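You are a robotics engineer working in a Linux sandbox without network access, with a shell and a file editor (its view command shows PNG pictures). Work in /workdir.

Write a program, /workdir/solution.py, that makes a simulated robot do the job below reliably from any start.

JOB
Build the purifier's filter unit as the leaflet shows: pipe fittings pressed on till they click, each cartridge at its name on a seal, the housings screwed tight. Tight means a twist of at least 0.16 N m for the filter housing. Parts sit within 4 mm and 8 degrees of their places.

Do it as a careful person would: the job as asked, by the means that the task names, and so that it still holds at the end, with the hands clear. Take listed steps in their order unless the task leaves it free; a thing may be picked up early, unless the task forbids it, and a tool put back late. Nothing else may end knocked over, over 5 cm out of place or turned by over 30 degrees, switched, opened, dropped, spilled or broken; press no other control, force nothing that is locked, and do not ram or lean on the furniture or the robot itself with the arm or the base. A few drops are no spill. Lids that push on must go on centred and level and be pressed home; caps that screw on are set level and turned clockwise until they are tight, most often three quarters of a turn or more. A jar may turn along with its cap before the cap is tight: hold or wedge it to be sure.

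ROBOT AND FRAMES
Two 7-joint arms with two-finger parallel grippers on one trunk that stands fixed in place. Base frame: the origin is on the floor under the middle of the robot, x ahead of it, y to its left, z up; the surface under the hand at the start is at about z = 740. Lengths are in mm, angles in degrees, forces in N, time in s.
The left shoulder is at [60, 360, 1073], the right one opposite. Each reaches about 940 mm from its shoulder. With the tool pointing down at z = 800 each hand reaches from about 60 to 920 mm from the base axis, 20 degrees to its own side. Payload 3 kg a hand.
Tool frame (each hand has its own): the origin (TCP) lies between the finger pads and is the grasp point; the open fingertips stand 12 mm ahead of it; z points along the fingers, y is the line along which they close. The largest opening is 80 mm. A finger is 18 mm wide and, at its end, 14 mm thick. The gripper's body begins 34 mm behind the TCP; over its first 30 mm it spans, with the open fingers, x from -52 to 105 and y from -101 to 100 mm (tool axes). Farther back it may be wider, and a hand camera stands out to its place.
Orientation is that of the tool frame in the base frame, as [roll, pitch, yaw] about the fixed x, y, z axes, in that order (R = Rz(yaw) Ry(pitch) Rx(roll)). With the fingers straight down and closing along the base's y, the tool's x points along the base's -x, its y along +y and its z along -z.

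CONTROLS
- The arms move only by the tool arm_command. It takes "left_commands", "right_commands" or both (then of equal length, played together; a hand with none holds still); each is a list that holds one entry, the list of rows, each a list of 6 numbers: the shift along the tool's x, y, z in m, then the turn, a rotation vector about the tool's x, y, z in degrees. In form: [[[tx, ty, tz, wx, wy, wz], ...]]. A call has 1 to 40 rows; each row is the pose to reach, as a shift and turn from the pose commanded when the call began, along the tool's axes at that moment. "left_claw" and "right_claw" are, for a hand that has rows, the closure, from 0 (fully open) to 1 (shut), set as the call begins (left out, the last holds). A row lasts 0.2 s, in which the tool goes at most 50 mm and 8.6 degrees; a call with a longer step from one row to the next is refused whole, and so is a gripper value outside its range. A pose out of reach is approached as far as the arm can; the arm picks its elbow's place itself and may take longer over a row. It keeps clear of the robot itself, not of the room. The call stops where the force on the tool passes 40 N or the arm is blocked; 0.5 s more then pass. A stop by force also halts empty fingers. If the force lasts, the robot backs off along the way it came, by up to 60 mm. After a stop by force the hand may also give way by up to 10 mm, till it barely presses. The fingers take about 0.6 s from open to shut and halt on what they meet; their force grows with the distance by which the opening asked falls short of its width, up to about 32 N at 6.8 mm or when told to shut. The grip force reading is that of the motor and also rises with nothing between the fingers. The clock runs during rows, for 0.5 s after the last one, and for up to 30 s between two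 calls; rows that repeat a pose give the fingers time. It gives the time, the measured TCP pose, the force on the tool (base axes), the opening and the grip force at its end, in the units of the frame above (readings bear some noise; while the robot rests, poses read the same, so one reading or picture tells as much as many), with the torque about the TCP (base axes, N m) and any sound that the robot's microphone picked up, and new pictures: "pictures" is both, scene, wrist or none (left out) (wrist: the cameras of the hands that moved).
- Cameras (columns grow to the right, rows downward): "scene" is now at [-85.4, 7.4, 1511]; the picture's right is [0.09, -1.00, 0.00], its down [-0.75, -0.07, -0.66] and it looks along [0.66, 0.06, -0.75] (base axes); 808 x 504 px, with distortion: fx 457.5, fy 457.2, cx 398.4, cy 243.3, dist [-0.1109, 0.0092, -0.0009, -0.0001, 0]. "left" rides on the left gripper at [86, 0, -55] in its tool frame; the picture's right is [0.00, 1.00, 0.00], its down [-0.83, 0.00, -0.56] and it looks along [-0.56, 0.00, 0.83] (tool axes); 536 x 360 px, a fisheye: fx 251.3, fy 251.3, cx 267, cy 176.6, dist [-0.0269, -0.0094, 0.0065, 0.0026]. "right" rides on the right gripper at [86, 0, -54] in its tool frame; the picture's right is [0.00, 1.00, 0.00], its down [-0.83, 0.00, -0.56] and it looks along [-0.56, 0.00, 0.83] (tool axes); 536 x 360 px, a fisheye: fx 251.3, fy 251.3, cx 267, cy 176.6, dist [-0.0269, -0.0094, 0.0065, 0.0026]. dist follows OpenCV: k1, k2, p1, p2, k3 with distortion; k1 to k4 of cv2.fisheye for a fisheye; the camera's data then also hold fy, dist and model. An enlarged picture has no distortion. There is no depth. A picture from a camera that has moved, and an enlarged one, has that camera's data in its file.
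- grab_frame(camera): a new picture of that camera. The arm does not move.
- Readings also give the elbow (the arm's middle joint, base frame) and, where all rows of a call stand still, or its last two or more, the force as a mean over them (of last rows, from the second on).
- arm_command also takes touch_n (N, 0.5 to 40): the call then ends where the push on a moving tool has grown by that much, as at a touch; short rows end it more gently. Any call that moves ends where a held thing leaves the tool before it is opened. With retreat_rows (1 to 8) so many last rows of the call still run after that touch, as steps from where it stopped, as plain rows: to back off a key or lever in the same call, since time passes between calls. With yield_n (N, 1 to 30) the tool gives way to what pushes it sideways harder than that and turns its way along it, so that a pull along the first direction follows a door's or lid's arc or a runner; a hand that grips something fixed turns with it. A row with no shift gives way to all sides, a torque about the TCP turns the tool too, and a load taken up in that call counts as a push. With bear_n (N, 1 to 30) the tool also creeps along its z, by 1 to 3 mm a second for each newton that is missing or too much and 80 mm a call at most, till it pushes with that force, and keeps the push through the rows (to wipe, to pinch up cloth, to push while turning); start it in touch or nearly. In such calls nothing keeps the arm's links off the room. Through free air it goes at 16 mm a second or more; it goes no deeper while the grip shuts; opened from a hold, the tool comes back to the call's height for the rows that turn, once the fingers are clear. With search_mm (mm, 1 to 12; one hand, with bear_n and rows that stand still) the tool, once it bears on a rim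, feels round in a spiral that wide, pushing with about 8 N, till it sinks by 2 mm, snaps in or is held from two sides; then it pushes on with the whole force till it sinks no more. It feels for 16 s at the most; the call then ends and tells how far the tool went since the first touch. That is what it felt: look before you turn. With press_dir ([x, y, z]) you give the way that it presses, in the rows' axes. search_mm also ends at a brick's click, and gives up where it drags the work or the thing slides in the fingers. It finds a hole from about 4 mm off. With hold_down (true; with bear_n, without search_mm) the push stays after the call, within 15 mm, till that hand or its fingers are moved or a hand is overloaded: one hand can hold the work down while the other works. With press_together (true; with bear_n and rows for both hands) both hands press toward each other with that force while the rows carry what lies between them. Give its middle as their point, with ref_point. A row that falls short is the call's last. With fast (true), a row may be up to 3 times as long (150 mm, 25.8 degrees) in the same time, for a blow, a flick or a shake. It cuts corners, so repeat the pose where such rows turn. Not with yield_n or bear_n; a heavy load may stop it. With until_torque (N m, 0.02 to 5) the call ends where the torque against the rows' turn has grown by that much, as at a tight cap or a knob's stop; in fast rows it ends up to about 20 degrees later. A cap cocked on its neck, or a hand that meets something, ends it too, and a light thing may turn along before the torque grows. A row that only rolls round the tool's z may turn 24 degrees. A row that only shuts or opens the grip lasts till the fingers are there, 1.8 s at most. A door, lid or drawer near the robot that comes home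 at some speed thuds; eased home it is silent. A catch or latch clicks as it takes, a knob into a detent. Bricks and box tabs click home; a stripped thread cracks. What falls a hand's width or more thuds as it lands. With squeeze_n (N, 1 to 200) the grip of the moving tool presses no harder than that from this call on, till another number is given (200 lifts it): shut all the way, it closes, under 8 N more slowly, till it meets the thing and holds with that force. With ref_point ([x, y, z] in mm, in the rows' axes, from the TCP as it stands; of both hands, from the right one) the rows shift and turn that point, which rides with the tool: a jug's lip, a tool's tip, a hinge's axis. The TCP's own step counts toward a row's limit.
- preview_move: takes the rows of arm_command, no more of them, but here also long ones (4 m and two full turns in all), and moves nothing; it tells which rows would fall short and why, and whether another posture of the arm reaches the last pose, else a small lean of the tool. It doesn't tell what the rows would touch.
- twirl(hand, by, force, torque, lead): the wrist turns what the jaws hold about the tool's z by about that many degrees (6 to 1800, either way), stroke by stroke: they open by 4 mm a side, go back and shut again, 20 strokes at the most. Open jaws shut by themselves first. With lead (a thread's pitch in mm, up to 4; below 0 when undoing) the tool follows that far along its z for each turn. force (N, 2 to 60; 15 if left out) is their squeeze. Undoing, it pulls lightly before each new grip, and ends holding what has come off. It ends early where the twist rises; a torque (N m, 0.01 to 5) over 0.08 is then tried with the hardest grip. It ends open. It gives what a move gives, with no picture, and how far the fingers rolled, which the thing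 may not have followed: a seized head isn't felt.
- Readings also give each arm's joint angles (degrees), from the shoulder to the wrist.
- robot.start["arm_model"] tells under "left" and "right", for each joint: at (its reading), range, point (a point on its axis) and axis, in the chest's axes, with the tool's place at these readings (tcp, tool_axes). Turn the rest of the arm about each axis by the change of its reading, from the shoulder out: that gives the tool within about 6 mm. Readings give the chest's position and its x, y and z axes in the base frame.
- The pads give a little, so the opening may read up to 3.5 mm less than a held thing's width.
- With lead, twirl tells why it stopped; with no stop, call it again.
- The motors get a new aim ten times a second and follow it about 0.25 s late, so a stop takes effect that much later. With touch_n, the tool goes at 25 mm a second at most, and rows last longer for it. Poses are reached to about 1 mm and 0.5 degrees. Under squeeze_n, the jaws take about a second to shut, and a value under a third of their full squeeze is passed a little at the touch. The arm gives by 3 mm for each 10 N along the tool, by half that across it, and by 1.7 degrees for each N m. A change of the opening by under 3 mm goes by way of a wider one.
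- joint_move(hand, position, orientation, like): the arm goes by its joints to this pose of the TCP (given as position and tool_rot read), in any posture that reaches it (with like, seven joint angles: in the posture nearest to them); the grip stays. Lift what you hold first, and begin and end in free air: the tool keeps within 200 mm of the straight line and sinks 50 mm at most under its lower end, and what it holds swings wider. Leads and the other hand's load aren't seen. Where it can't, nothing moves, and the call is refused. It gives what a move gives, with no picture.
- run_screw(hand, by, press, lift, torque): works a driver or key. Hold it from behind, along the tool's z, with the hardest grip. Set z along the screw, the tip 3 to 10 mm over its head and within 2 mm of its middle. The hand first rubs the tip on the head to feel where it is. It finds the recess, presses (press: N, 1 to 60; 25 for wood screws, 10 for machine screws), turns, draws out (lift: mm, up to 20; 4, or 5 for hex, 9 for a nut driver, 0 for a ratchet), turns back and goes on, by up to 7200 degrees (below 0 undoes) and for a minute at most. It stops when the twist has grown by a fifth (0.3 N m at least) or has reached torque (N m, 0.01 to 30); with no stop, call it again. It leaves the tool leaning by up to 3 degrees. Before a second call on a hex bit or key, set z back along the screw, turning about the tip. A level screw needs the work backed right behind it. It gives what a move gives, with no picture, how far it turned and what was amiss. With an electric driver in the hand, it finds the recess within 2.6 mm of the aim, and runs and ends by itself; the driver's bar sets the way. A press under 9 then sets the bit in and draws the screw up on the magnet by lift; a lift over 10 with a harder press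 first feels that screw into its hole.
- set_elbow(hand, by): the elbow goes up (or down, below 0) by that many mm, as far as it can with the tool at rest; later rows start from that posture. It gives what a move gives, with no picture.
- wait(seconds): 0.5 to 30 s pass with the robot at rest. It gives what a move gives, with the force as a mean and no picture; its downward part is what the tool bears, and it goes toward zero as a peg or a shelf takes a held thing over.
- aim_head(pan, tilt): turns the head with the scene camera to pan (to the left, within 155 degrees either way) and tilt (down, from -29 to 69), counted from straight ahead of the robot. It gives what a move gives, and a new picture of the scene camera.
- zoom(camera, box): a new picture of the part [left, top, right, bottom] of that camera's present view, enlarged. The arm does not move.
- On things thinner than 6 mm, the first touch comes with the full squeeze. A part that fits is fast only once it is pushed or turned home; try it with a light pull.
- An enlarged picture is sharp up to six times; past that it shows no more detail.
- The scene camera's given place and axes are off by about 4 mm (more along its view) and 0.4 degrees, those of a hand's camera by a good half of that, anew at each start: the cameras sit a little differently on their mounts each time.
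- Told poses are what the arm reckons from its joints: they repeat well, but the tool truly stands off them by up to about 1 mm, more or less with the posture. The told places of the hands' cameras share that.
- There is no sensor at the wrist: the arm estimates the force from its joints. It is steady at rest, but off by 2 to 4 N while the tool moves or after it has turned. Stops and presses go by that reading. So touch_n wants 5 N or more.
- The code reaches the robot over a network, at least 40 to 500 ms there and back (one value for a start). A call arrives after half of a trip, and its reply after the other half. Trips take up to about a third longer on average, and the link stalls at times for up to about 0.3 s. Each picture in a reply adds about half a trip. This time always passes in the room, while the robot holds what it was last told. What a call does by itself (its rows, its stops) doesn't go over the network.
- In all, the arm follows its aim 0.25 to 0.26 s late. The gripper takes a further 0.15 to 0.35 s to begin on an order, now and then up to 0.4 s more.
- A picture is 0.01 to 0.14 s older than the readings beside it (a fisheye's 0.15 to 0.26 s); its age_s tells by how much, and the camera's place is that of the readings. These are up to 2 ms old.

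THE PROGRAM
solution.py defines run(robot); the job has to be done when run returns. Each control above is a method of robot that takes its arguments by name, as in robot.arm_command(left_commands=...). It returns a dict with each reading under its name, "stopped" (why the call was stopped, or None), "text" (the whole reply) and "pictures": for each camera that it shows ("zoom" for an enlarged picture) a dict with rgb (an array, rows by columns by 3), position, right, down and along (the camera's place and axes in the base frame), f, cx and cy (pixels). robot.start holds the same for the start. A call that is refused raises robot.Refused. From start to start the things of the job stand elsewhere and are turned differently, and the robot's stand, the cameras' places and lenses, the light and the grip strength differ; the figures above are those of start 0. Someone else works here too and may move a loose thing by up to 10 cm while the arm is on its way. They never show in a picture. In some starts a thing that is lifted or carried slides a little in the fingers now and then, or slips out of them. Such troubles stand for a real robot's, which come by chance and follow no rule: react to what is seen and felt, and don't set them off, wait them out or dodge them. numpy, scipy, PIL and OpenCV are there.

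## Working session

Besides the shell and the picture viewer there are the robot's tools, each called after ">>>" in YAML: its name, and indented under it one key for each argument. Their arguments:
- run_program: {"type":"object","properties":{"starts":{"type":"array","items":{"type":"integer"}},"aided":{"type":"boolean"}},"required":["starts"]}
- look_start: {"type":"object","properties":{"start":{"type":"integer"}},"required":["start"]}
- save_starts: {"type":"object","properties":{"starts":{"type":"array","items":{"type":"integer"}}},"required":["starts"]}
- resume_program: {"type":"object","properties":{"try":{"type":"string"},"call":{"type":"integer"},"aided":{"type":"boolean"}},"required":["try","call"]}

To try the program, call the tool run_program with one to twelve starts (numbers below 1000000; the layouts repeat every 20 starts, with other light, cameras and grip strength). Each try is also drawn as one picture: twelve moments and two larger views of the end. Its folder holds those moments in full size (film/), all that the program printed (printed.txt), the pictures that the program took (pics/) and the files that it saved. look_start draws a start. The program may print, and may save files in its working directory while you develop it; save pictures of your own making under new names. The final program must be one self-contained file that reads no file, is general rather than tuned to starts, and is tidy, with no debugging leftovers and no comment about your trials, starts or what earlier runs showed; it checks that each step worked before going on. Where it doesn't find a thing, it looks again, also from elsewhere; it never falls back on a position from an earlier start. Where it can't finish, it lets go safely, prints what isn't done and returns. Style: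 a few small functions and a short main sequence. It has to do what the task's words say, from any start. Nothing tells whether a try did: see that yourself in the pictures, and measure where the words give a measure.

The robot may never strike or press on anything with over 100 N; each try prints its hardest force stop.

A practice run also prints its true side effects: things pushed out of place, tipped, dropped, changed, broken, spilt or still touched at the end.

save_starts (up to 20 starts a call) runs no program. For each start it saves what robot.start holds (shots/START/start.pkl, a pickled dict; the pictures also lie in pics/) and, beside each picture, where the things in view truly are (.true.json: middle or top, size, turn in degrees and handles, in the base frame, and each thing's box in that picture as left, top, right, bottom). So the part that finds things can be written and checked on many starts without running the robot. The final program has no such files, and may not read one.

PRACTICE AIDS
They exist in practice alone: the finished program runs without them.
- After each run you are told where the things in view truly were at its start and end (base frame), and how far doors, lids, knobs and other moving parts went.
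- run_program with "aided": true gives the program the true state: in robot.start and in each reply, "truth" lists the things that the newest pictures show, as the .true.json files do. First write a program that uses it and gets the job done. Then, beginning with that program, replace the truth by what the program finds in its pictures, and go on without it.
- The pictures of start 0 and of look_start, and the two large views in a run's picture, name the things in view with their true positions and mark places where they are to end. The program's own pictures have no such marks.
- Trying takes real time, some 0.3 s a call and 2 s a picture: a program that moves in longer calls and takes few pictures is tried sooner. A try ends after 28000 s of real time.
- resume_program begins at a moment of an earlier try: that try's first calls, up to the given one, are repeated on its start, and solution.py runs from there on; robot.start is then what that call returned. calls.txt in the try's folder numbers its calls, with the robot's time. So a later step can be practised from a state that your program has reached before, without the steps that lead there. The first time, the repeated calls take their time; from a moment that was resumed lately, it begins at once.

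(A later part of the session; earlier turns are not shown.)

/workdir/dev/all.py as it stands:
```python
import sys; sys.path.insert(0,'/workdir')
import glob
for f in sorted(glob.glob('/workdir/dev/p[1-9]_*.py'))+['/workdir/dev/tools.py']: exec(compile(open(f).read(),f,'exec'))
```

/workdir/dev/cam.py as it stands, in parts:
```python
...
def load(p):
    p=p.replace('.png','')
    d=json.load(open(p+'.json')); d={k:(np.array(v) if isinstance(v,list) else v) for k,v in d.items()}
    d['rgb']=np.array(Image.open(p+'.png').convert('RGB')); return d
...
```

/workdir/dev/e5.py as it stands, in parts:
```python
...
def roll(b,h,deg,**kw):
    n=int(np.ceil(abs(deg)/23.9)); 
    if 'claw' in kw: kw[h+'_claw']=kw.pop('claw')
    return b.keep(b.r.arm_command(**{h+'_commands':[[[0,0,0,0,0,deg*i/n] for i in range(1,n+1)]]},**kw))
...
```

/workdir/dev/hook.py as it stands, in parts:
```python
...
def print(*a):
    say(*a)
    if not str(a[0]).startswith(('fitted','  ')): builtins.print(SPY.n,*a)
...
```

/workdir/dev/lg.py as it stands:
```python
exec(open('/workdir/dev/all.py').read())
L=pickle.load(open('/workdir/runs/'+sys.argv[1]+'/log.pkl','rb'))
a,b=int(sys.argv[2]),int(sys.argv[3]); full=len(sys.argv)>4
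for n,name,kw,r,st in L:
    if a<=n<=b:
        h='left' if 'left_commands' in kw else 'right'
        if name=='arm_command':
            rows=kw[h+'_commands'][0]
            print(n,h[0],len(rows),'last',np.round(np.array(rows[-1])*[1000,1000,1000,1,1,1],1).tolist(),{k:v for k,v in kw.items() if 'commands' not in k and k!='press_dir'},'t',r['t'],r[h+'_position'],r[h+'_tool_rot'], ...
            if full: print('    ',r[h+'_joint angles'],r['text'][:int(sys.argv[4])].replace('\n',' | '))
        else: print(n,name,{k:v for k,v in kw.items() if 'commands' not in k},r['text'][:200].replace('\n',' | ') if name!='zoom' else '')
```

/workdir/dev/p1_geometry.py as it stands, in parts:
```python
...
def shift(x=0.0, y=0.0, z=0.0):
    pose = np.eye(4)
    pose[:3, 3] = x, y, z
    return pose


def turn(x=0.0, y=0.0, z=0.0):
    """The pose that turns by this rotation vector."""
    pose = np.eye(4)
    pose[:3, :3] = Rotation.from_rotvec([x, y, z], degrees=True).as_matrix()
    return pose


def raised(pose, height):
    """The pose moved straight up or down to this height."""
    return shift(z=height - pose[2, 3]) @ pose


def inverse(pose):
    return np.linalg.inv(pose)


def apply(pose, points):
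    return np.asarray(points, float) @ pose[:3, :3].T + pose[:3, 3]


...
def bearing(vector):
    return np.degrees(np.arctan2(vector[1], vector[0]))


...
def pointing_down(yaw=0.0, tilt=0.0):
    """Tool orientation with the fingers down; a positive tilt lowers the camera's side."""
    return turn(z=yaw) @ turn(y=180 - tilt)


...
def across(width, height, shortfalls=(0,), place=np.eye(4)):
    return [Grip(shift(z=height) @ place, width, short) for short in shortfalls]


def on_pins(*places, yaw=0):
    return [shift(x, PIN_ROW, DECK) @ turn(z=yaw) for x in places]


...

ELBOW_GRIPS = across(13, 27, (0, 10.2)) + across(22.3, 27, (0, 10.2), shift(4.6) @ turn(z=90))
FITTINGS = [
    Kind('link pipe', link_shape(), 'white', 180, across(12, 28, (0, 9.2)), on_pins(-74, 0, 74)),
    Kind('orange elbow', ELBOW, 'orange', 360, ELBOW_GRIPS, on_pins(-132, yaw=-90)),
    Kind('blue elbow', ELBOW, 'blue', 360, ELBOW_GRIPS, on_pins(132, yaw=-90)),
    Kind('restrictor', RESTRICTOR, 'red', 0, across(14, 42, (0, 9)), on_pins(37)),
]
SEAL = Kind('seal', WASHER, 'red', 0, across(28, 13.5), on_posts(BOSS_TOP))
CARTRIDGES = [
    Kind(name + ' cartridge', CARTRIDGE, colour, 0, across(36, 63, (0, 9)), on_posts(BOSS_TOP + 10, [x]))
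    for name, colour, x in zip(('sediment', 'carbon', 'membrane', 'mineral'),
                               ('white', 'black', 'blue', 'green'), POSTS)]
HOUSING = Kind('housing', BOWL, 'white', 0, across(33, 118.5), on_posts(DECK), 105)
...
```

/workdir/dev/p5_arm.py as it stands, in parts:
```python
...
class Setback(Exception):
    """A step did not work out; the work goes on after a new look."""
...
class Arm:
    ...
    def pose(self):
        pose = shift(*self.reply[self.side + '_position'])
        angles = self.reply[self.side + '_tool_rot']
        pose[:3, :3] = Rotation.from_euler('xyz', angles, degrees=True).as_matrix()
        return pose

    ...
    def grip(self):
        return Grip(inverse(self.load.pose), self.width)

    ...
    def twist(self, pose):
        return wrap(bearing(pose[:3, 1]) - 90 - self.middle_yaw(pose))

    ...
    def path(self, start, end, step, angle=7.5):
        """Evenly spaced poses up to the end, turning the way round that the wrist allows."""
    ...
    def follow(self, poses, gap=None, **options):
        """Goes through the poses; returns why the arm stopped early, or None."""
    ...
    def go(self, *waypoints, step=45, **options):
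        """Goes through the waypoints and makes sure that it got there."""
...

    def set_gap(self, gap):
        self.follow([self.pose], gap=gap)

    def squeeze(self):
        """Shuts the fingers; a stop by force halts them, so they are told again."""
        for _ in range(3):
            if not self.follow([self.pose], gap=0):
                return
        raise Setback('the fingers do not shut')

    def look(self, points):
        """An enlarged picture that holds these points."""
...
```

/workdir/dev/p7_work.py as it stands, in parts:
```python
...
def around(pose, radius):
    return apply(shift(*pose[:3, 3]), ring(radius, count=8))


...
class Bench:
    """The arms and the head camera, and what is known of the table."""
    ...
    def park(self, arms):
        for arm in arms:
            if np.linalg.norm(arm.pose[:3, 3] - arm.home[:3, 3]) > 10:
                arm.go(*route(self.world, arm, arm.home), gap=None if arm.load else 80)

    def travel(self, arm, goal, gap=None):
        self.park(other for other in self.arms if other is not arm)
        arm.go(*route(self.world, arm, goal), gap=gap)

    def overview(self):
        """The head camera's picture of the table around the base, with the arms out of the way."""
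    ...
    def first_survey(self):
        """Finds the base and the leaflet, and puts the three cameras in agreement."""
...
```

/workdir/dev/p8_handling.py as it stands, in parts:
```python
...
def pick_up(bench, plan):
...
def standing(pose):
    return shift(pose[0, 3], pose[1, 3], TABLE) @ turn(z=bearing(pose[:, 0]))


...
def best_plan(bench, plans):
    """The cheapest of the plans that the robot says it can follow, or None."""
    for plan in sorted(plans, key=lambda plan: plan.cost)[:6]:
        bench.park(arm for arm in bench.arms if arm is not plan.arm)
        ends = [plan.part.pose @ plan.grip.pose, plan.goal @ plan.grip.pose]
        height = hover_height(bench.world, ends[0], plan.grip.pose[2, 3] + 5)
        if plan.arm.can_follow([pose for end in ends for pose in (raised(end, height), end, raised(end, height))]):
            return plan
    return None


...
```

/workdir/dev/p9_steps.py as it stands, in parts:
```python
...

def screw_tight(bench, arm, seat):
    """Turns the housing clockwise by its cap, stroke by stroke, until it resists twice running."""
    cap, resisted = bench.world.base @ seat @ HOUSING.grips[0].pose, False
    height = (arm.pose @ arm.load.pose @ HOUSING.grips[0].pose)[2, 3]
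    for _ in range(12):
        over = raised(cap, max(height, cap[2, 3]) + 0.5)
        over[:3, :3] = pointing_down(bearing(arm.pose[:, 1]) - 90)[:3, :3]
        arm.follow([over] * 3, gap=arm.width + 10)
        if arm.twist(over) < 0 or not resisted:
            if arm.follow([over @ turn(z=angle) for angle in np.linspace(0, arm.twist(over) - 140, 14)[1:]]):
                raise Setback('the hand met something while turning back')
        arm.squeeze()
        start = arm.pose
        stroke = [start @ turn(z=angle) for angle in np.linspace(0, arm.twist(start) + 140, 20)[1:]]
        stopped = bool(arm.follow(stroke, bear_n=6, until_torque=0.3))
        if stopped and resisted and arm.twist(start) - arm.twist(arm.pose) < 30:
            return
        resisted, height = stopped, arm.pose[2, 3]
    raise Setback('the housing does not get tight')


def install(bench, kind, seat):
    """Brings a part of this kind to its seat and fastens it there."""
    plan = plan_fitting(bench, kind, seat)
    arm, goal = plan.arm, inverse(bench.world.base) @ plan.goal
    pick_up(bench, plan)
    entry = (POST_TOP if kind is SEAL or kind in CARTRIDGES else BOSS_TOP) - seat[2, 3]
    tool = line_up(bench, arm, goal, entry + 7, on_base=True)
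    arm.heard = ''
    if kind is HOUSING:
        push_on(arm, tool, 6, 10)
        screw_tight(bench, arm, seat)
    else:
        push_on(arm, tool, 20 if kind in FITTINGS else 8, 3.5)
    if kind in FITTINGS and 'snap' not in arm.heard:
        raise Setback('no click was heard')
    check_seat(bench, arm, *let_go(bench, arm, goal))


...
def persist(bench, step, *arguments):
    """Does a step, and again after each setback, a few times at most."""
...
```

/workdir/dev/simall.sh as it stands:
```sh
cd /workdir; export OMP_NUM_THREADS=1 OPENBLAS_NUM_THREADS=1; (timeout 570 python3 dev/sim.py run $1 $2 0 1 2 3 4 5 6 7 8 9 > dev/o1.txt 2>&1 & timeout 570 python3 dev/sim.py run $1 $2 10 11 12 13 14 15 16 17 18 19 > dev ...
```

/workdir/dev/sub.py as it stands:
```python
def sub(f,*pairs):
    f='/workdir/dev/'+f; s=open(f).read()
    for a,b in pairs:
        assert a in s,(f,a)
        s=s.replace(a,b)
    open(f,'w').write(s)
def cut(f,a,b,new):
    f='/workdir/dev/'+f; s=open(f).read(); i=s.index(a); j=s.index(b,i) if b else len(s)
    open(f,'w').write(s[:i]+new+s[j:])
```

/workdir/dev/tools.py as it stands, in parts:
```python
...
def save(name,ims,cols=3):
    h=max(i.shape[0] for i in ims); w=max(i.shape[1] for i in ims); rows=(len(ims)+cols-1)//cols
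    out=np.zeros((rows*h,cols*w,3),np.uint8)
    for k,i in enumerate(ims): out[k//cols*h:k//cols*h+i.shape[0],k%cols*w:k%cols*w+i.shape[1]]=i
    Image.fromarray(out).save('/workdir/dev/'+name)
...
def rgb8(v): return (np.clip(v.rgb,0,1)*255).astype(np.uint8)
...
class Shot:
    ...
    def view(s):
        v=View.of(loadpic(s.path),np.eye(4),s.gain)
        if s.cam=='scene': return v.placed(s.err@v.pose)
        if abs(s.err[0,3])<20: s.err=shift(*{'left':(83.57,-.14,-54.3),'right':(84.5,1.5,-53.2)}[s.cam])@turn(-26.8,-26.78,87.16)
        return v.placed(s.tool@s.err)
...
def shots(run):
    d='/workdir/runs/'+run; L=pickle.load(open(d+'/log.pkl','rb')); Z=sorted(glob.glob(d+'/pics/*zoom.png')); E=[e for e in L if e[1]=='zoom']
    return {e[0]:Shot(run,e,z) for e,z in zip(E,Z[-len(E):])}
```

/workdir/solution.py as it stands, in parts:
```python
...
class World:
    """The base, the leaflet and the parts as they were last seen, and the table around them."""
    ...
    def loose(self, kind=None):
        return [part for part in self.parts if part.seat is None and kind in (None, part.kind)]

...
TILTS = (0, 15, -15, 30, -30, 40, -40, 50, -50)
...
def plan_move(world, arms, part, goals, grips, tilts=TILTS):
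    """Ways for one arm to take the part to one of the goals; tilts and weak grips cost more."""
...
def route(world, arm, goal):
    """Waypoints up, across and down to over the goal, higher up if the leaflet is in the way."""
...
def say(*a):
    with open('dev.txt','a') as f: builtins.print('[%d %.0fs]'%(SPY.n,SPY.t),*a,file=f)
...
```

```bash
cd /workdir/dev
cat > /tmp/e.py <<'E'
import sys; sys.path.insert(0,'/workdir/dev')
from sub import *
sub('p1_geometry.py',
 ("across(12, 28, (0, 9.2)), on_pins(-74, 0, 74)),","across(12, 28, (0, 7.2)), on_pins(-74, 0, 74), 16.5),"),
 ("on_pins(-132, yaw=-90)),","on_pins(-132, yaw=-90), 16.5),"),
 ("on_pins(132, yaw=-90)),","on_pins(132, yaw=-90), 16.5),"),
 ("ELBOW_GRIPS = across(13, 27, (0, 10.2)) + across(22.3, 27, (0, 10.2), shift(4.6) @ turn(z=90))","ELBOW_GRIPS = across(13, 27, (0, 7.2)) + across(22.3, 27, (0, 7.2), shift(4.6) @ turn(z=90))"))
sub('p5_arm.py',
 ("""    def set_gap(self, gap):""","""    def roll(self, angle, step, **options):
        \"\"\"Turns the hand about its own axis, clockwise as seen from behind it.\"\"\"
        angles = np.linspace(0, angle, int(abs(angle) / step) + 2)[1:]
        return self.follow([self.pose @ turn(z=share) for share in angles], **options)

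    def askew(self):
        \"\"\"Whether the elbow has wandered aside, which brings the shoulder near its limits.\"\"\"
        return abs(self.reply[self.side + '_joint angles'][2]) > 40

    def unwind(self):
        \"\"\"Takes up the posture of the start again; the tool ends where it is.\"\"\"
        self.reply = self.robot.joint_move(
            hand=self.side, position=self.reply[self.side + '_position'],
            orientation=self.reply[self.side + '_tool_rot'],
            like=self.robot.start[self.side + '_joint angles'])

    def set_gap(self, gap):"""))
sub('p7_work.py',
 ("""gap=None if arm.load else 80)
""","""gap=None if arm.load else 80)
                if arm.askew() and not arm.load:
                    arm.unwind()
"""))
sub('p8_handling.py',
 ("bench.park(arm for arm in bench.arms if arm is not plan.arm)","bench.park(arm for arm in bench.arms if arm is not plan.arm or arm.askew())"))
cut('p9_steps.py','def screw_tight','def install','''def screw_tight(bench, arm, seat):
    """Turns the housing clockwise by its cap, stroke by stroke, until it resists twice running."""
    cap, resisted = bench.world.base @ seat @ HOUSING.grips[0].pose, False
    height = (arm.pose @ arm.load.pose @ HOUSING.grips[0].pose)[2, 3]
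    for _ in range(12):
        over = shift(*cap[:2, 3], max(height, cap[2, 3]) + 0.5)
        arm.set_gap(arm.width + 10)
        arm.go(over @ pointing_down(bearing(arm.pose[:, 1]) - 90), step=10)
        if (arm.twist(arm.pose) < -60 or not resisted) and arm.roll(arm.twist(arm.pose) - 140, 22):
            raise Setback('the hand met something while turning back')
        arm.squeeze()
        start = arm.twist(arm.pose)
        stopped = bool(arm.roll(start + 140, 15, bear_n=6, until_torque=0.3))
        if stopped and resisted and start - arm.twist(arm.pose) < 40:
            return
        resisted, height = stopped, arm.pose[2, 3]
    raise Setback('the housing does not get tight')


''')
E
python3 /tmp/e.py
cat > hook_drop.py <<'E'


def _run(robot):
    bench=Bench(robot); w=bench.world; rng=np.random.default_rng(int(abs(robot.start['left_position'][0])*10))
    bench.first_survey(); persist(bench,fetch_base)
    persist(bench,install,HOUSING,HOUSING.seats[0])
    World.missing=lambda s:[]
    for kind in [HOUSING]+CARTRIDGES+FITTINGS+[SEAL]:
        for seat in kind.seats[1:3] if len(kind.seats)==4 else kind.seats:
            try:
                plans=[p for part in w.loose(kind) for p in plan_move(w,bench.arms,part,[w.base@seat],kind.grips[:1],TILTS[:5]) if not p.blockers]
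                plan=best_plan(bench,plans)
                if not plan: say('no plan',kind.name); continue
                arm=plan.arm; pick_up(bench,plan); way=route(w,arm,plan.goal@arm.grip.pose); mode=rng.integers(3)
                if mode==0:
                    mid=arm.path(way[0],way[1],10); mid=mid[int(len(mid)*rng.uniform(.1,.8))]
                    arm.go(way[0],mid); arm.follow(arm.path(mid,way[1],45),gap=arm.width+8); at=mid
                else:
                    arm.go(*way); at=shift(*rng.normal(0,2,2),-(mode-1)*rng.uniform(20,50))@arm.pose; arm.go(at); arm.set_gap(arm.width+8)
                at=at@arm.load.pose; arm.load=w.carried=None; arm.go(raised(arm.pose,990),gap=80)
                arm.look(around(standing(at),170)); old=list(SPY.truth); bench.overview()
                say('DROP',kind.name,mode,at[:3,3].round(),'base frame',apply(inverse(w.base),at[:3,3]).round(),[(apply(inverse(w.base),t['centre']).round().tolist(),t['tilt']) for t in SPY.truth if kind.name.split()[0] in t['name']])
            except Setback as e:
                say('setback',e)
                for arm in bench.arms:
                    arm.set_gap(60); arm.load=w.carried=None; arm.go(raised(arm.pose,990))
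    for arm in bench.arms:
        for x,y in ((-250,0),(-230,200),(-60,60),(-60,250)):
            T=shift(x,y*arm.outward,240)@shift(*w.base[:3,3])@pointing_down(180*0)
            try: bench.travel(arm,T,gap=80); arm.look(around(standing(shift(-20)@T),150))
            except Setback as e: say(e)
    bench.overview()
E
./build.sh 99; cat hook_drop.py >> ../solution.py; bash simall.sh 0 0 | tail -25
```

```text
1464 solution.py
0 OK 21 moves 9s: [hou] [hou] [blu^] sea/15
1 OK 21 moves 9s: [sed] [min] [blu/-15^] blu/30 sea/-15
2 OK 19 moves 7s: lin/-15 lin/15 lin/-30 [hou] hou/-30 hou/15
3 OK 25 moves 10s: [sed] [mem] [lin] [lin] PULL87 ora/30 [hou] blu/15 [res/-50^(171)] sea(108) hou/15
4 OK 20 moves 7s: [lin^] [car] blu/15 res/15 hou/30
5 OK 18 moves 7s: lin/15 blu/-15(98) res/-30 sea/15 hou/15 hou/15 hou/30
6 OK 21 moves 9s: [sed] [hou] ora/15 [hou] hou/15
7 OK 21 moves 7s: [hou] [mem] [hou] car/15 hou/15
8 OK 21 moves 8s: PULL32 [sed] [car] blu/15 sea/15 hou/30 hou/30
9 OK 23 moves 9s: lin/30 [sed] [ora/-15x(123)] [mem] PULL45 [blu/15x(113)] sea/-15
10 OK 21 moves 8s: ora/-15 [hou] [mem] [hou] hou/15
11 OK 22 moves 9s: [mem] PULL42 [blu/30] [hou]
12 OK 20 moves 10s: [mem] [orax(98)] ora/-30 sea/15
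13 OK 21 moves 9s: [lin^] ora/-30 [hou] [sed] sea/-15
14 OK 21 moves 9s: [hou] [hou] [hou] blu/30 sea/15 sea/15 sea/-15
15 OK 20 moves 7s: PULL32 [mem] hou/15 hou/15
16 OK 20 moves 8s: [hou] ora/15 [hou] res/15 sea/-30
17 OK 18 moves 7s: lin/30 ora/-15 sea/-15
18 OK 19 moves 8s: lin/15 ora/15 sed/15 min/30 [hou/40] hou/-15
19 OK 22 moves 8s: lin/-15 [hou] [ora/15] [hou] [hou] sea/15 car/-15
```

>>> run_program:
  starts: [40,42,46,47]
  aided: true

```text
start 40: the program ran to its end; ended at 463 s after 269 calls; force stops 0; side effects: fu cartridge2 was dropped, not set down; fu cartridge1 was dropped, not set down; fu cartridge3 was dropped, not set down; fu housing1 was dropped, not set down; picture: runs/013_start40/film.png
truly, at the start (base frame, mm): filter base middle [683.0, 13.0, 774.0], turned -90.0 degrees; rubber seal middle [479.0, 130.0, 745.0], turned -145.0 degrees; sediment cartridge middle [569.0, -233.0, 776.0], turned -21.0 degrees; rubber seal middle [568.0, -41.0, 745.0], turned 40.0 degrees; carbon cartridge middle [527.0, 293.0, 776.0], turned -108.0 degrees; rubber seal middle [557.0, 177.0, 745.0], turned -178.0 degrees; membrane cartridge middle [583.0, 84.0, 776.0], turned 85.0 degrees; rubber seal middle [405.0, -273.0, 745.0], turned 121.0 degrees; mineral cartridge middle [648.0, -281.0, 776.0], turned -151.0 degrees; filter housing middle [653.0, 265.0, 800.0], turned -149.0 degrees; filter housing middle [745.0, -219.0, 800.0], turned -83.0 degrees; filter housing middle [743.0, 238.0, 800.0], turned -101.0 degrees; filter housing middle [838.0, -296.0, 800.0], turned -135.0 degrees; link pipe middle [528.0, -103.0, 757.0], turned 5.0 degrees; link pipe middle [426.0, 12.0, 757.0], turned 24.0 degrees; link pipe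 middle [470.0, -103.0, 757.0], turned -95.0 degrees
truly, at the end (base frame, mm): filter base middle [683.0, 13.0, 774.0], turned -90.0 degrees; rubber seal middle [478.0, 133.0, 745.0], turned -150.0 degrees; sediment cartridge middle [569.0, -233.0, 776.0], turned -21.0 degrees; rubber seal middle [567.0, -47.0, 745.0], turned 41.0 degrees; carbon cartridge middle [707.0, 50.0, 816.0], turned -138.0 degrees; rubber seal middle [683.0, 4.0, 773.0], turned -74.0 degrees; membrane cartridge middle [706.0, -24.0, 816.0], turned 115.0 degrees; rubber seal middle [405.0, -273.0, 745.0], turned 121.0 degrees; mineral cartridge middle [694.0, -193.0, 758.0], turned -180.0 degrees; filter housing middle [479.0, 51.0, 766.0], turned -160.0 degrees; filter housing middle [590.0, -33.0, 779.0], turned -79.0 degrees; filter housing middle [707.0, 124.0, 828.0], turned 87.0 degrees; filter housing middle [838.0, -296.0, 800.0], turned -135.0 degrees; link pipe middle [606.0, 20.0, 757.0], turned 106.0 degrees; link pipe middle [667.0, 87.0, 776.0], turned 90.0 degrees; link pipe middle [646.0, -126.0, 776.0], turned 42.0 degrees

start 42: the program ran to its end; ended at 655 s after 319 calls; force stops 0; side effects: fu housing1 was dropped, not set down; fu cartridge1 was dropped, not set down; fu cartridge2 was dropped, not set down; fu cartridge3 was dropped, not set down; picture: runs/013_start42/film.png
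truly, at the start (base frame, mm): filter base middle [705.0, 125.0, 774.0], turned -87.0 degrees; rubber seal middle [454.0, 280.0, 745.0], turned -109.0 degrees; sediment cartridge middle [559.0, 4.0, 776.0], turned 13.0 degrees; rubber seal middle [381.0, -19.0, 745.0], turned -63.0 degrees; carbon cartridge middle [560.0, 379.0, 776.0], turned 165.0 degrees; rubber seal middle [507.0, 436.0, 745.0], turned -11.0 degrees; membrane cartridge middle [546.0, 257.0, 776.0], turned -32.0 degrees; rubber seal middle [409.0, -76.0, 745.0], turned -146.0 degrees; mineral cartridge middle [507.0, -96.0, 776.0], turned 70.0 degrees; filter housing middle [666.0, 393.0, 800.0], turned -142.0 degrees; filter housing middle [701.0, -99.0, 800.0], turned -80.0 degrees; filter housing middle [758.0, 464.0, 800.0], turned 20.0 degrees; filter housing middle [847.0, -86.0, 800.0], turned 116.0 degrees; link pipe middle [473.0, 217.0, 757.0], turned 140.0 degrees; link pipe middle [581.0, 151.0, 757.0], turned -80.0 degrees; link pipe middle [547.0, 67.0, 757.0], turned -111.0 degrees
truly, at the end (base frame, mm): filter base middle [706.0, 125.0, 774.0], turned -88.0 degrees; rubber seal middle [728.0, 163.0, 901.0], turned -91.0 degrees; sediment cartridge middle [559.0, 4.0, 776.0], turned 12.0 degrees; rubber seal middle [381.0, -19.0, 745.0], turned -63.0 degrees; carbon cartridge middle [797.0, 38.0, 757.0], turned -178.0 degrees; rubber seal middle [507.0, 436.0, 745.0], turned -11.0 degrees; membrane cartridge middle [804.0, 104.0, 773.0], turned 21.0 degrees; rubber seal middle [700.0, 27.0, 773.0], turned -90.0 degrees; mineral cartridge middle [734.0, 15.0, 816.0], turned 84.0 degrees; filter housing middle [726.0, 237.0, 828.0], turned 37.0 degrees; filter housing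 middle [732.0, 89.0, 836.0], turned -79.0 degrees; filter housing middle [729.0, 163.0, 836.0], turned -14.0 degrees; filter housing middle [847.0, -86.0, 800.0], turned 116.0 degrees; link pipe middle [694.0, 200.0, 776.0], turned 105.0 degrees; link pipe middle [599.0, 28.0, 748.0], turned -178.0 degrees; link pipe middle [623.0, 78.0, 757.0], turned 65.0 degrees

start 46: the program ran to its end; ended at 616 s after 303 calls; force stops 0; side effects: fu cartridge3 was dropped, not set down; fu cartridge2 was dropped, not set down; fu housing1 was dropped, not set down; fu cartridge1 was dropped, not set down; fu housing3 was dropped, not set down; picture: runs/013_start46/film.png
truly, at the start (base frame, mm): filter base middle [689.0, 148.0, 774.0], turned -90.0 degrees; rubber seal middle [545.0, 248.0, 745.0], turned 160.0 degrees; sediment cartridge middle [507.0, -49.0, 776.0], turned -7.0 degrees; rubber seal middle [432.0, -49.0, 745.0], turned 164.0 degrees; carbon cartridge middle [500.0, 369.0, 776.0], turned 164.0 degrees; rubber seal middle [427.0, 385.0, 745.0], turned -124.0 degrees; membrane cartridge middle [581.0, 373.0, 776.0], turned -107.0 degrees; rubber seal middle [387.0, -121.0, 745.0], turned 116.0 degrees; mineral cartridge middle [577.0, -100.0, 776.0], turned 81.0 degrees; filter housing middle [657.0, 391.0, 800.0], turned -3.0 degrees; filter housing middle [665.0, -96.0, 800.0], turned -58.0 degrees; filter housing middle [881.0, 411.0, 800.0], turned 144.0 degrees; filter housing middle [757.0, -120.0, 800.0], turned 114.0 degrees; link pipe middle [439.0, 245.0, 757.0], turned 30.0 degrees; link pipe middle [448.0, 32.0, 757.0], turned -145.0 degrees; link pipe middle [548.0, 146.0, 757.0], turned -163.0 degrees
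truly, at the end (base frame, mm): filter base middle [690.0, 148.0, 774.0], turned -90.0 degrees; rubber seal middle [713.0, 183.0, 901.0], turned 146.0 degrees; sediment cartridge middle [507.0, -49.0, 776.0], turned -7.0 degrees; rubber seal middle [432.0, -49.0, 745.0], turned 164.0 degrees; carbon cartridge middle [807.0, 114.0, 758.0], turned 13.0 degrees; rubber seal middle [713.0, 112.0, 857.0], turned -139.0 degrees; membrane cartridge middle [714.0, 111.0, 816.0], turned -121.0 degrees; rubber seal middle [387.0, -121.0, 745.0], turned 116.0 degrees; mineral cartridge middle [673.0, -2.0, 785.0], turned -167.0 degrees; filter housing middle [713.0, 259.0, 828.0], turned 168.0 degrees; filter housing middle [713.0, 185.0, 836.0], turned -44.0 degrees; filter housing middle [881.0, 411.0, 800.0], turned 144.0 degrees; filter housing middle [781.0, 54.0, 781.0], turned 50.0 degrees; link pipe middle [595.0, 184.0, 748.0], turned 71.0 degrees; link pipe middle [448.0, 32.0, 757.0], turned -145.0 degrees; link pipe middle [585.0, 270.0, 757.0], turned -128.0 degrees

start 47: the program ran to its end; ended at 478 s after 253 calls; force stops 0; side effects: none; picture: runs/013_start47/film.png
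truly, at the start (base frame, mm): filter base middle [675.0, 185.0, 774.0], turned -90.0 degrees; rubber seal middle [506.0, 472.0, 745.0], turned -59.0 degrees; sediment cartridge middle [550.0, 97.0, 776.0], turned -22.0 degrees; rubber seal middle [375.0, 16.0, 745.0], turned -132.0 degrees; carbon cartridge middle [701.0, 460.0, 776.0], turned 119.0 degrees; rubber seal middle [351.0, 348.0, 745.0], turned -156.0 degrees; membrane cartridge middle [553.0, 354.0, 776.0], turned -165.0 degrees; rubber seal middle [363.0, -95.0, 745.0], turned 40.0 degrees; mineral cartridge middle [554.0, -104.0, 776.0], turned 99.0 degrees; filter housing middle [649.0, 385.0, 800.0], turned -86.0 degrees; filter housing middle [663.0, -37.0, 800.0], turned -146.0 degrees; filter housing middle [767.0, 423.0, 800.0], turned 0.0 degrees; filter housing middle [831.0, -98.0, 800.0], turned -15.0 degrees; link pipe middle [505.0, 216.0, 757.0], turned -119.0 degrees; link pipe middle [435.0, 262.0, 757.0], turned 171.0 degrees; link pipe middle [395.0, 141.0, 757.0], turned 91.0 degrees
truly, at the end (base frame, mm): filter base middle [676.0, 185.0, 774.0], turned -90.0 degrees; rubber seal middle [702.0, 224.0, 806.0], turned -46.0 degrees; sediment cartridge middle [483.0, 65.0, 758.0], turned -62.0 degrees; rubber seal middle [697.0, 151.0, 806.0], turned -119.0 degrees; carbon cartridge middle [742.0, 496.0, 758.0], turned 131.0 degrees; rubber seal middle [351.0, 348.0, 745.0], turned -156.0 degrees; membrane cartridge middle [554.0, 260.0, 757.0], turned 26.0 degrees; rubber seal middle [363.0, -95.0, 745.0], turned 40.0 degrees; mineral cartridge middle [554.0, -104.0, 776.0], turned 99.0 degrees; filter housing middle [700.0, 296.0, 828.0], turned 99.0 degrees; filter housing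 middle [493.0, 214.0, 766.0], turned 165.0 degrees; filter housing middle [800.0, 316.0, 766.0], turned 156.0 degrees; filter housing middle [831.0, -98.0, 800.0], turned -15.0 degrees; link pipe middle [443.0, 229.0, 757.0], turned -105.0 degrees; link pipe middle [633.0, 111.0, 787.0], turned -90.0 degrees; link pipe middle [579.0, 198.0, 748.0], turned 53.0 degrees
```

```bash
cd /workdir; for s in 40 42 46 47; do echo == $s; grep -v "load\|lined\|gripped\|PICK\|touch_n" runs/013_start$s/dev.txt | cut -c1-210; done
```

```text
== 40
[32 72s]   pushed [0.54 0.22 7.46] 
[55 118s]   call {'bear_n': 6, 'until_torque': 0.3} [706.9, 124.5, 889.2] [2.1, -1.0, 0.9] 32.8 stopped in row 6 (left hand): the torque grew by the amount asked; the comm []
[59 122s]   call {'bear_n': 6, 'until_torque': 0.3} [707.0, 124.5, 889.6] [1.3, 1.4, 2.1] 32.8 stopped in row 2 (left hand): the torque grew by the amount asked; the comm []
[62 125s]    seat housing [-0.1  0.5  0.2] [-0.  0. -0.] 0.76
[80 150s] DROP housing 2 [703.  49. 865.] base frame [-36.  21. 126.] [([-52.0, -139.0, 27.0], 90), ([232.0, 64.0, 61.0], 0), ([-111.0, 24.0, 89.0], 0), ([309.0, 157.0, 61.0], 0)]
[93 169s]   call {'right_claw': 0.49} [703.5, -22.6, 988.8] [-0.2, 0.9, -0.1] 41.0  ['heard: thud']
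[97 176s] DROP housing 2 [703. -22. 870.] base frame [ 35.  21. 131.] [([-37.0, -203.0, 27.0], 90), ([46.0, -92.0, 40.0], 113), ([-111.0, 24.0, 89.0], 0), ([309.0, 157.0, 61.0], 0)]
[97 176s] no plan sediment cartridge
[116 205s] DROP carbon cartridge 1 [703.  52. 910.] base frame [-39.  21. 171.] [([-37.0, 25.0, 77.0], 0)]
[134 234s] DROP membrane cartridge 2 [707. -22. 889.] base frame [ 35.  25. 150.] [([37.0, 24.0, 77.0], 0)]
[147 255s]   call {'right_claw': 0.46624999999999994} [706.1, -98.2, 973.2] [-2.0, -0.6, -1.7] 42.5  ['heard: thud']
[151 261s] DROP mineral cartridge 0 [ 688. -155.  910.] base frame [168.   6. 171.] [([206.0, 12.0, 19.0], 90)]
[165 288s]   call {'left_claw': 0.75875} [642.1, 90.3, 942.8] [-0.7, -4.1, -0.6] 19.5  ['heard: thud']
[169 295s] DROP link pipe 1 [642.  90. 910.] base frame [-77. -41. 171.] [([117.0, -154.0, 18.0], 0), ([-74.0, -15.0, 37.0], 97), ([117.0, -212.0, 18.0], 0)]
[183 319s]   call {'right_claw': 0.75875} [637.0, 13.5, 939.4] [-3.2, 0.1, -4.2] 19.1  ['heard: thud']
[187 326s] DROP link pipe 1 [637.  13. 910.] base frame [ -0. -45. 171.] [([-7.0, -76.0, 18.0], 180), ([-74.0, -15.0, 37.0], 97), ([117.0, -212.0, 18.0], 0)]
[206 358s] DROP link pipe 2 [638. -62. 863.] base frame [ 76. -44. 124.] [([-7.0, -76.0, 18.0], 180), ([-74.0, -15.0, 37.0], 97), ([139.0, -36.0, 37.0], 97)]
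[206 358s] no plan orange elbow
[206 358s] no plan blue elbow
[219 381s]   call {'right_claw': 0.73375} [638.1, -25.7, 952.0] [0.5, -0.7, 1.4] 21.4  ['heard: thud']
[224 388s] DROP restrictor 1 [637. -26. 910.] base frame [ 39. -45. 171.] []
[228 396s] setback things stand otherwise than planned
[246 424s]   call {'right_claw': 0.56875} [705.8, -23.5, 923.3] [-1.7, 0.7, -0.7] 34.3  ['heard: thud']
[250 430s] DROP seal 0 [677.  15. 910.] base frame [ -2.  -5. 171.] [([-119.0, -205.0, 6.0], 0), ([60.0, -115.0, 6.0], 0), ([9.0, 1.0, 34.0], 180), ([287.0, -276.0, 6.0], 0)]
[269 463s] end; real 653 cpu 27
== 42
[30 81s]   pushed [-0.34  0.59  8.47] 
[54 136s]   call {'bear_n': 6, 'until_torque': 0.3} [725.1, 237.2, 886.7] [-0.9, 2.0, -1.9] 33.2 stopped in row 6 (left hand): the torque grew by the amount asked; the comm []
[58 142s]   call {'bear_n': 6, 'until_torque': 0.3} [725.7, 236.8, 887.3] [-1.1, 0.7, -1.3] 32.9 stopped in row 2 (left hand): the torque grew by the amount asked; the comm []
[61 146s]    seat housing [ 0.  -0.  -0.4] [ 0. -0.  0.] 0.77
[74 169s]   call {'left_claw': 0.485} [727.3, 164.3, 985.7] [0.4, -0.7, -0.6] 41.3  ['heard: thud']
[78 176s] DROP housing 2 [727. 164. 867.] base frame [-37.  22. 127.] [([-111.0, 24.0, 88.0], 0), ([224.0, -15.0, 60.0], 0), ([-37.0, 23.0, 96.0], 0), ([217.0, 131.0, 60.0], 0)]
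[91 201s]   call {'left_claw': 0.485} [731.4, 88.8, 1028.1] [1.2, 0.3, 0.2] 41.0  ['heard: thud']
[95 208s] DROP housing 1 [731.  89. 910.] base frame [ 38.  23. 170.] [([-111.0, 24.0, 88.0], 0), ([37.0, 23.0, 96.0], 0), ([-37.0, 23.0, 96.0], 0), ([217.0, 131.0, 60.0], 0)]
[95 208s] no plan sediment cartridge
[108 235s] setback the arm fell short
[132 278s] DROP membrane cartridge 1 [732.  89. 911.] base frame [ 38.  23. 171.] [([35.0, 23.0, 192.0], 0)]
[146 306s]   call {'left_claw': 0.46124999999999994} [734.0, 15.6, 973.9] [-0.8, -2.7, -1.2] 43.2  ['heard: thud']
[151 314s] DROP mineral cartridge 1 [734.  16. 911.] base frame [111.  22. 171.] [([111.0, 22.0, 76.0], 0)]
[166 344s]   call {'left_claw': 0.755} [666.9, 198.8, 911.4] [3.3, -1.9, -2.2] 19.4  ['heard: thud']
[171 353s] DROP link pipe 2 [667. 198. 879.] base frame [-75. -37. 139.] [([-75.0, -10.0, 36.0], 97), ([-31.0, -125.0, 17.0], 0), ([52.0, -162.0, 17.0], 0)]
[185 381s]   call {'left_claw': 0.755} [662.9, 124.8, 941.0] [-0.7, 0.1, 1.4] 19.4  ['heard: thud']
[189 388s] DROP link pipe 1 [664. 125. 911.] base frame [ -2. -43. 171.] [([-75.0, -10.0, 36.0], 97), ([59.0, -92.0, 8.0], 97), ([52.0, -162.0, 17.0], 0)]
[202 415s]   call {'left_claw': 0.755} [668.0, 49.7, 942.5] [-1.3, -1.3, -1.7] 19.4  ['heard: thud']
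[206 422s] DROP link pipe 0 [574.  62. 911.] base frame [  57. -135.  171.] [([-75.0, -10.0, 36.0], 97), ([93.0, -112.0, 8.0], 97), ([58.0, -72.0, 23.0], 111)]
[220 452s]   call {'left_claw': 0.75125} [661.1, 253.8, 944.7] [-1.9, 1.6, 0.9] 20.0  ['heard: thud']
[225 463s] DROP orange elbow 1 [662. 254. 912.] base frame [-130.  -40.  172.] []
[239 494s]   call {'left_claw': 0.7475} [670.9, -7.5, 940.9] [-2.2, -0.8, -0.7] 20.0  ['heard: thud']
[245 505s] DROP blue elbow 0 [436.  34. 911.] base frame [  80. -275.  171.] []
[258 531s]   call {'left_claw': 0.73125} [665.7, 86.9, 952.7] [-0.4, 0.3, 1.5] 21.3  ['heard: thud']
[262 538s] DROP restrictor 1 [666.  87. 911.] base frame [ 37. -42. 171.] []
[281 576s] DROP seal 1 [730. 162. 911.] base frame [-36.  24. 171.] [([-37.0, 22.0, 161.0], 0), ([131.0, -332.0, 5.0], 0), ([-319.0, -187.0, 5.0], 0), ([189.0, -306.0, 5.0], 0)]
[295 605s]   call {'left_claw': 0.5587500000000001} [733.1, 89.4, 925.1] [-1.0, 0.6, 1.5] 35.1  ['heard: thud']
[299 613s] DROP seal 0 [584.  13. 911.] base frame [ 107. -128.  171.] [([-37.0, 22.0, 161.0], 0), ([131.0, -332.0, 5.0], 0), ([-319.0, -187.0, 5.0], 0), ([98.0, -11.0, 33.0], 0)]
[319 654s] end; real 828 cpu 31
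== 46
[33 93s]   pushed [0.08 0.42 7.06] 
[57 148s]   call {'bear_n': 6, 'until_torque': 0.3} [713.5, 258.5, 886.3] [2.6, -1.0, -1.9] 32.9 stopped in row 6 (left hand): the torque grew by the amount asked; the comm []
[61 154s]   call {'bear_n': 6, 'until_torque': 0.3} [712.7, 258.1, 887.0] [2.8, 0.8, -2.5] 33.1 stopped in row 2 (left hand): the torque grew by the amount asked; the comm []
[64 156s]    seat housing [-0.1  0.2 -0. ] [-0. -0.  0.] 0.76
[77 179s]   call {'left_claw': 0.48624999999999996} [715.4, 182.4, 1029.5] [-1.5, -0.5, 1.5] 41.2  ['heard: thud']
[81 185s] DROP housing 1 [714. 183. 911.] base frame [-36.  24. 172.] [([-112.0, 23.0, 89.0], 0), ([-38.0, 23.0, 97.0], 0), ([-263.0, 192.0, 61.0], 0), ([267.0, 66.0, 61.0], 0)]
[93 207s]   call {'right_claw': 0.48624999999999996} [715.2, 110.0, 1030.8] [0.1, -0.8, 1.5] 41.2  ['heard: thud']
[97 214s] DROP housing 0 [730.  24. 910.] base frame [123.  40. 171.] [([-112.0, 23.0, 89.0], 0), ([-38.0, 23.0, 97.0], 0), ([-263.0, 192.0, 61.0], 0), ([65.0, 92.0, 42.0], 117)]
[97 214s] no plan sediment cartridge
[115 247s] DROP carbon cartridge 1 [713. 183. 910.] base frame [-37.  23. 171.] [([-38.0, 22.0, 193.0], 0)]
[134 281s] DROP membrane cartridge 1 [715. 112. 910.] base frame [ 35.  25. 171.] [([36.0, 24.0, 77.0], 0)]
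[147 306s]   call {'left_claw': 0.45499999999999996} [713.7, 35.2, 973.6] [-0.8, -1.5, -0.2] 43.6  ['heard: thud']
[151 313s] DROP mineral cartridge 0 [611. -67. 910.] base frame [214. -80. 171.] [([149.0, -18.0, 46.0], 89)]
[165 344s]   call {'left_claw': 0.7575000000000001} [644.7, 221.8, 923.4] [0.8, 1.0, -2.3] 19.5  ['heard: thud']
[169 351s] DROP link pipe 2 [644. 222. 890.] base frame [-75. -46. 151.] [([-99.0, -251.0, 18.0], 0), ([114.0, -243.0, 18.0], 0), ([-125.0, -104.0, 18.0], 180)]
[183 379s]   call {'left_claw': 0.7575000000000001} [647.8, 146.7, 940.7] [0.7, -0.1, 1.7] 19.5  ['heard: thud']
[188 387s] DROP link pipe 0 [517. 208. 910.] base frame [ -62. -173.  171.] [([-38.0, -95.0, 9.0], 97), ([114.0, -243.0, 18.0], 0), ([-125.0, -104.0, 18.0], 180)]
[188 387s] no plan link pipe
[203 419s]   call {'left_claw': 0.75} [648.9, 274.6, 911.3] [5.6, -1.1, 3.5] 19.9  ['heard: thud']
[208 434s] DROP orange elbow 2 [649. 275. 879.] base frame [-128.  -40.  139.] []
[227 469s] DROP blue elbow 2 [647.  14. 875.] base frame [133. -44. 136.] []
[244 503s] DROP restrictor 2 [649. 108. 864.] base frame [ 38. -41. 125.] []
[263 538s] DROP seal 1 [713. 182. 910.] base frame [-35.  23. 171.] [([-36.0, 23.0, 162.0], 0), ([195.0, -259.0, 6.0], 0), ([-239.0, -262.0, 6.0], 0), ([267.0, -304.0, 6.0], 0)]
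[282 575s] DROP seal 2 [713. 110. 880.] base frame [ 37.  23. 141.] [([-36.0, 23.0, 162.0], 0), ([195.0, -259.0, 6.0], 0), ([35.0, 23.0, 118.0], 0), ([267.0, -304.0, 6.0], 0)]
[303 615s] end; real 801 cpu 42
== 47
[30 76s]   pushed [-0.18  0.25  8.23] 
[42 104s]   call {'bear_n': 6, 'until_torque': 0.3} [699.6, 296.6, 889.4] [-7.1, -0.8, -2.5] 33.0 stopped in row 19 (left hand): the torque grew by the amount asked; the com []
[53 129s]   call {'bear_n': 6, 'until_torque': 0.3} [701.1, 296.8, 886.5] [2.7, -1.8, -1.2] 33.0 stopped in row 6 (left hand): the torque grew by the amount asked; the comm []
[57 134s]   call {'bear_n': 6, 'until_torque': 0.3} [700.2, 296.2, 887.1] [3.2, 1.9, 0.1] 33.3 stopped in row 2 (left hand): the torque grew by the amount asked; the comm []
[60 137s]    seat housing [ 0.1 -0.1 -0.2] [ 0. -0. -0.] 0.78
[76 161s] DROP housing 0 [740. 342. 911.] base frame [-156.   62.  171.] [([-110.0, 23.0, 88.0], 0), ([223.0, -10.0, 60.0], 0), ([-131.0, 123.0, 26.0], 90), ([282.0, 159.0, 60.0], 0)]
[90 183s]   call {'left_claw': 0.48750000000000004} [695.3, 146.0, 1030.4] [0.3, -0.8, -1.5] 41.1  ['heard: thud']
[94 189s] DROP housing 1 [696. 147. 911.] base frame [ 39.  21. 172.] [([-110.0, 23.0, 88.0], 0), ([-23.0, -173.0, 26.0], 90), ([-131.0, 123.0, 26.0], 90), ([282.0, 159.0, 60.0], 0)]
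[94 189s] no plan sediment cartridge
[105 208s]   call {} [701.7, 445.3, 974.3] [0.7, -3.0, 0.6] 0.0 stopped in row 7 (left hand): the held thing left the tool; the commanded p []
[105 208s] setback stopped in row 7 (left hand): the held thing left the tool; the commanded pose is now the measured one
[122 235s]   call {'left_claw': 0.45499999999999996} [698.8, 148.5, 973.1] [-0.2, 1.8, -1.1] 43.7  ['heard: thud']
[127 242s] DROP membrane cartridge 0 [571. 330. 911.] base frame [-143. -106.  171.] [([-72.0, -123.0, 18.0], 90)]
[127 242s] no plan mineral cartridge
[135 257s] setback the hand met something
[153 288s]   call {'left_claw': 0.7575000000000001} [633.7, 186.3, 940.9] [2.1, 0.1, 2.4] 19.5  ['heard: thud']
[157 295s] DROP link pipe 0 [567. 174. 911.] base frame [  14. -108.  171.] [([-39.0, -229.0, 17.0], 0), ([-74.0, -242.0, 17.0], 0), ([-11.0, -97.0, 8.0], 97)]
[172 327s]   call {'left_claw': 0.7575000000000001} [633.0, 112.5, 918.1] [1.2, -0.9, 2.3] 19.5  ['heard: thud']
[177 334s] DROP link pipe 2 [633. 112. 888.] base frame [ 75. -41. 148.] [([-39.0, -229.0, 17.0], 0), ([76.0, -42.0, 47.0], 0), ([-11.0, -97.0, 8.0], 97)]
[177 334s] no plan orange elbow
[190 360s]   call {'left_claw': 0.75} [630.3, 54.6, 941.0] [-6.1, 1.4, -5.5] 20.0  ['heard: thud']
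[196 376s] DROP blue elbow 0 [550. 337. 911.] base frame [-149. -127.  171.] []
[196 376s] no plan restrictor
[214 407s] DROP seal 2 [702. 223. 875.] base frame [-37.  26. 135.] [([-38.0, 26.0, 66.0], 37), ([174.0, -298.0, 5.0], 0), ([-158.0, -326.0, 5.0], 0), ([285.0, -309.0, 5.0], 0)]
[228 434s]   call {'left_claw': 0.56875} [698.9, 148.2, 924.4] [1.3, -0.5, 1.5] 34.6  ['heard: thud']
[233 441s] DROP seal 1 [699. 148. 911.] base frame [ 38.  24. 171.] [([-38.0, 26.0, 66.0], 36), ([35.0, 22.0, 66.0], 42), ([-158.0, -326.0, 5.0], 0), ([285.0, -309.0, 5.0], 0)]
[253 477s] end; real 659 cpu 30
```

```bash
cd /workdir/dev; cat > t22.py <<'E'
exec(open('/workdir/dev/all.py').read())
ims=[]
for s in (40,42,46,47):
    S=shots('013_start%d'%s); l=S[max(S)]; print(l.view.rgb.shape); ims.append(rgb8(l.view))
save('a.png',ims,2)
E
python3 t22.py
```

```text
(507, 808, 3)
(507, 808, 3)
(507, 808, 3)
(507, 808, 3)
```

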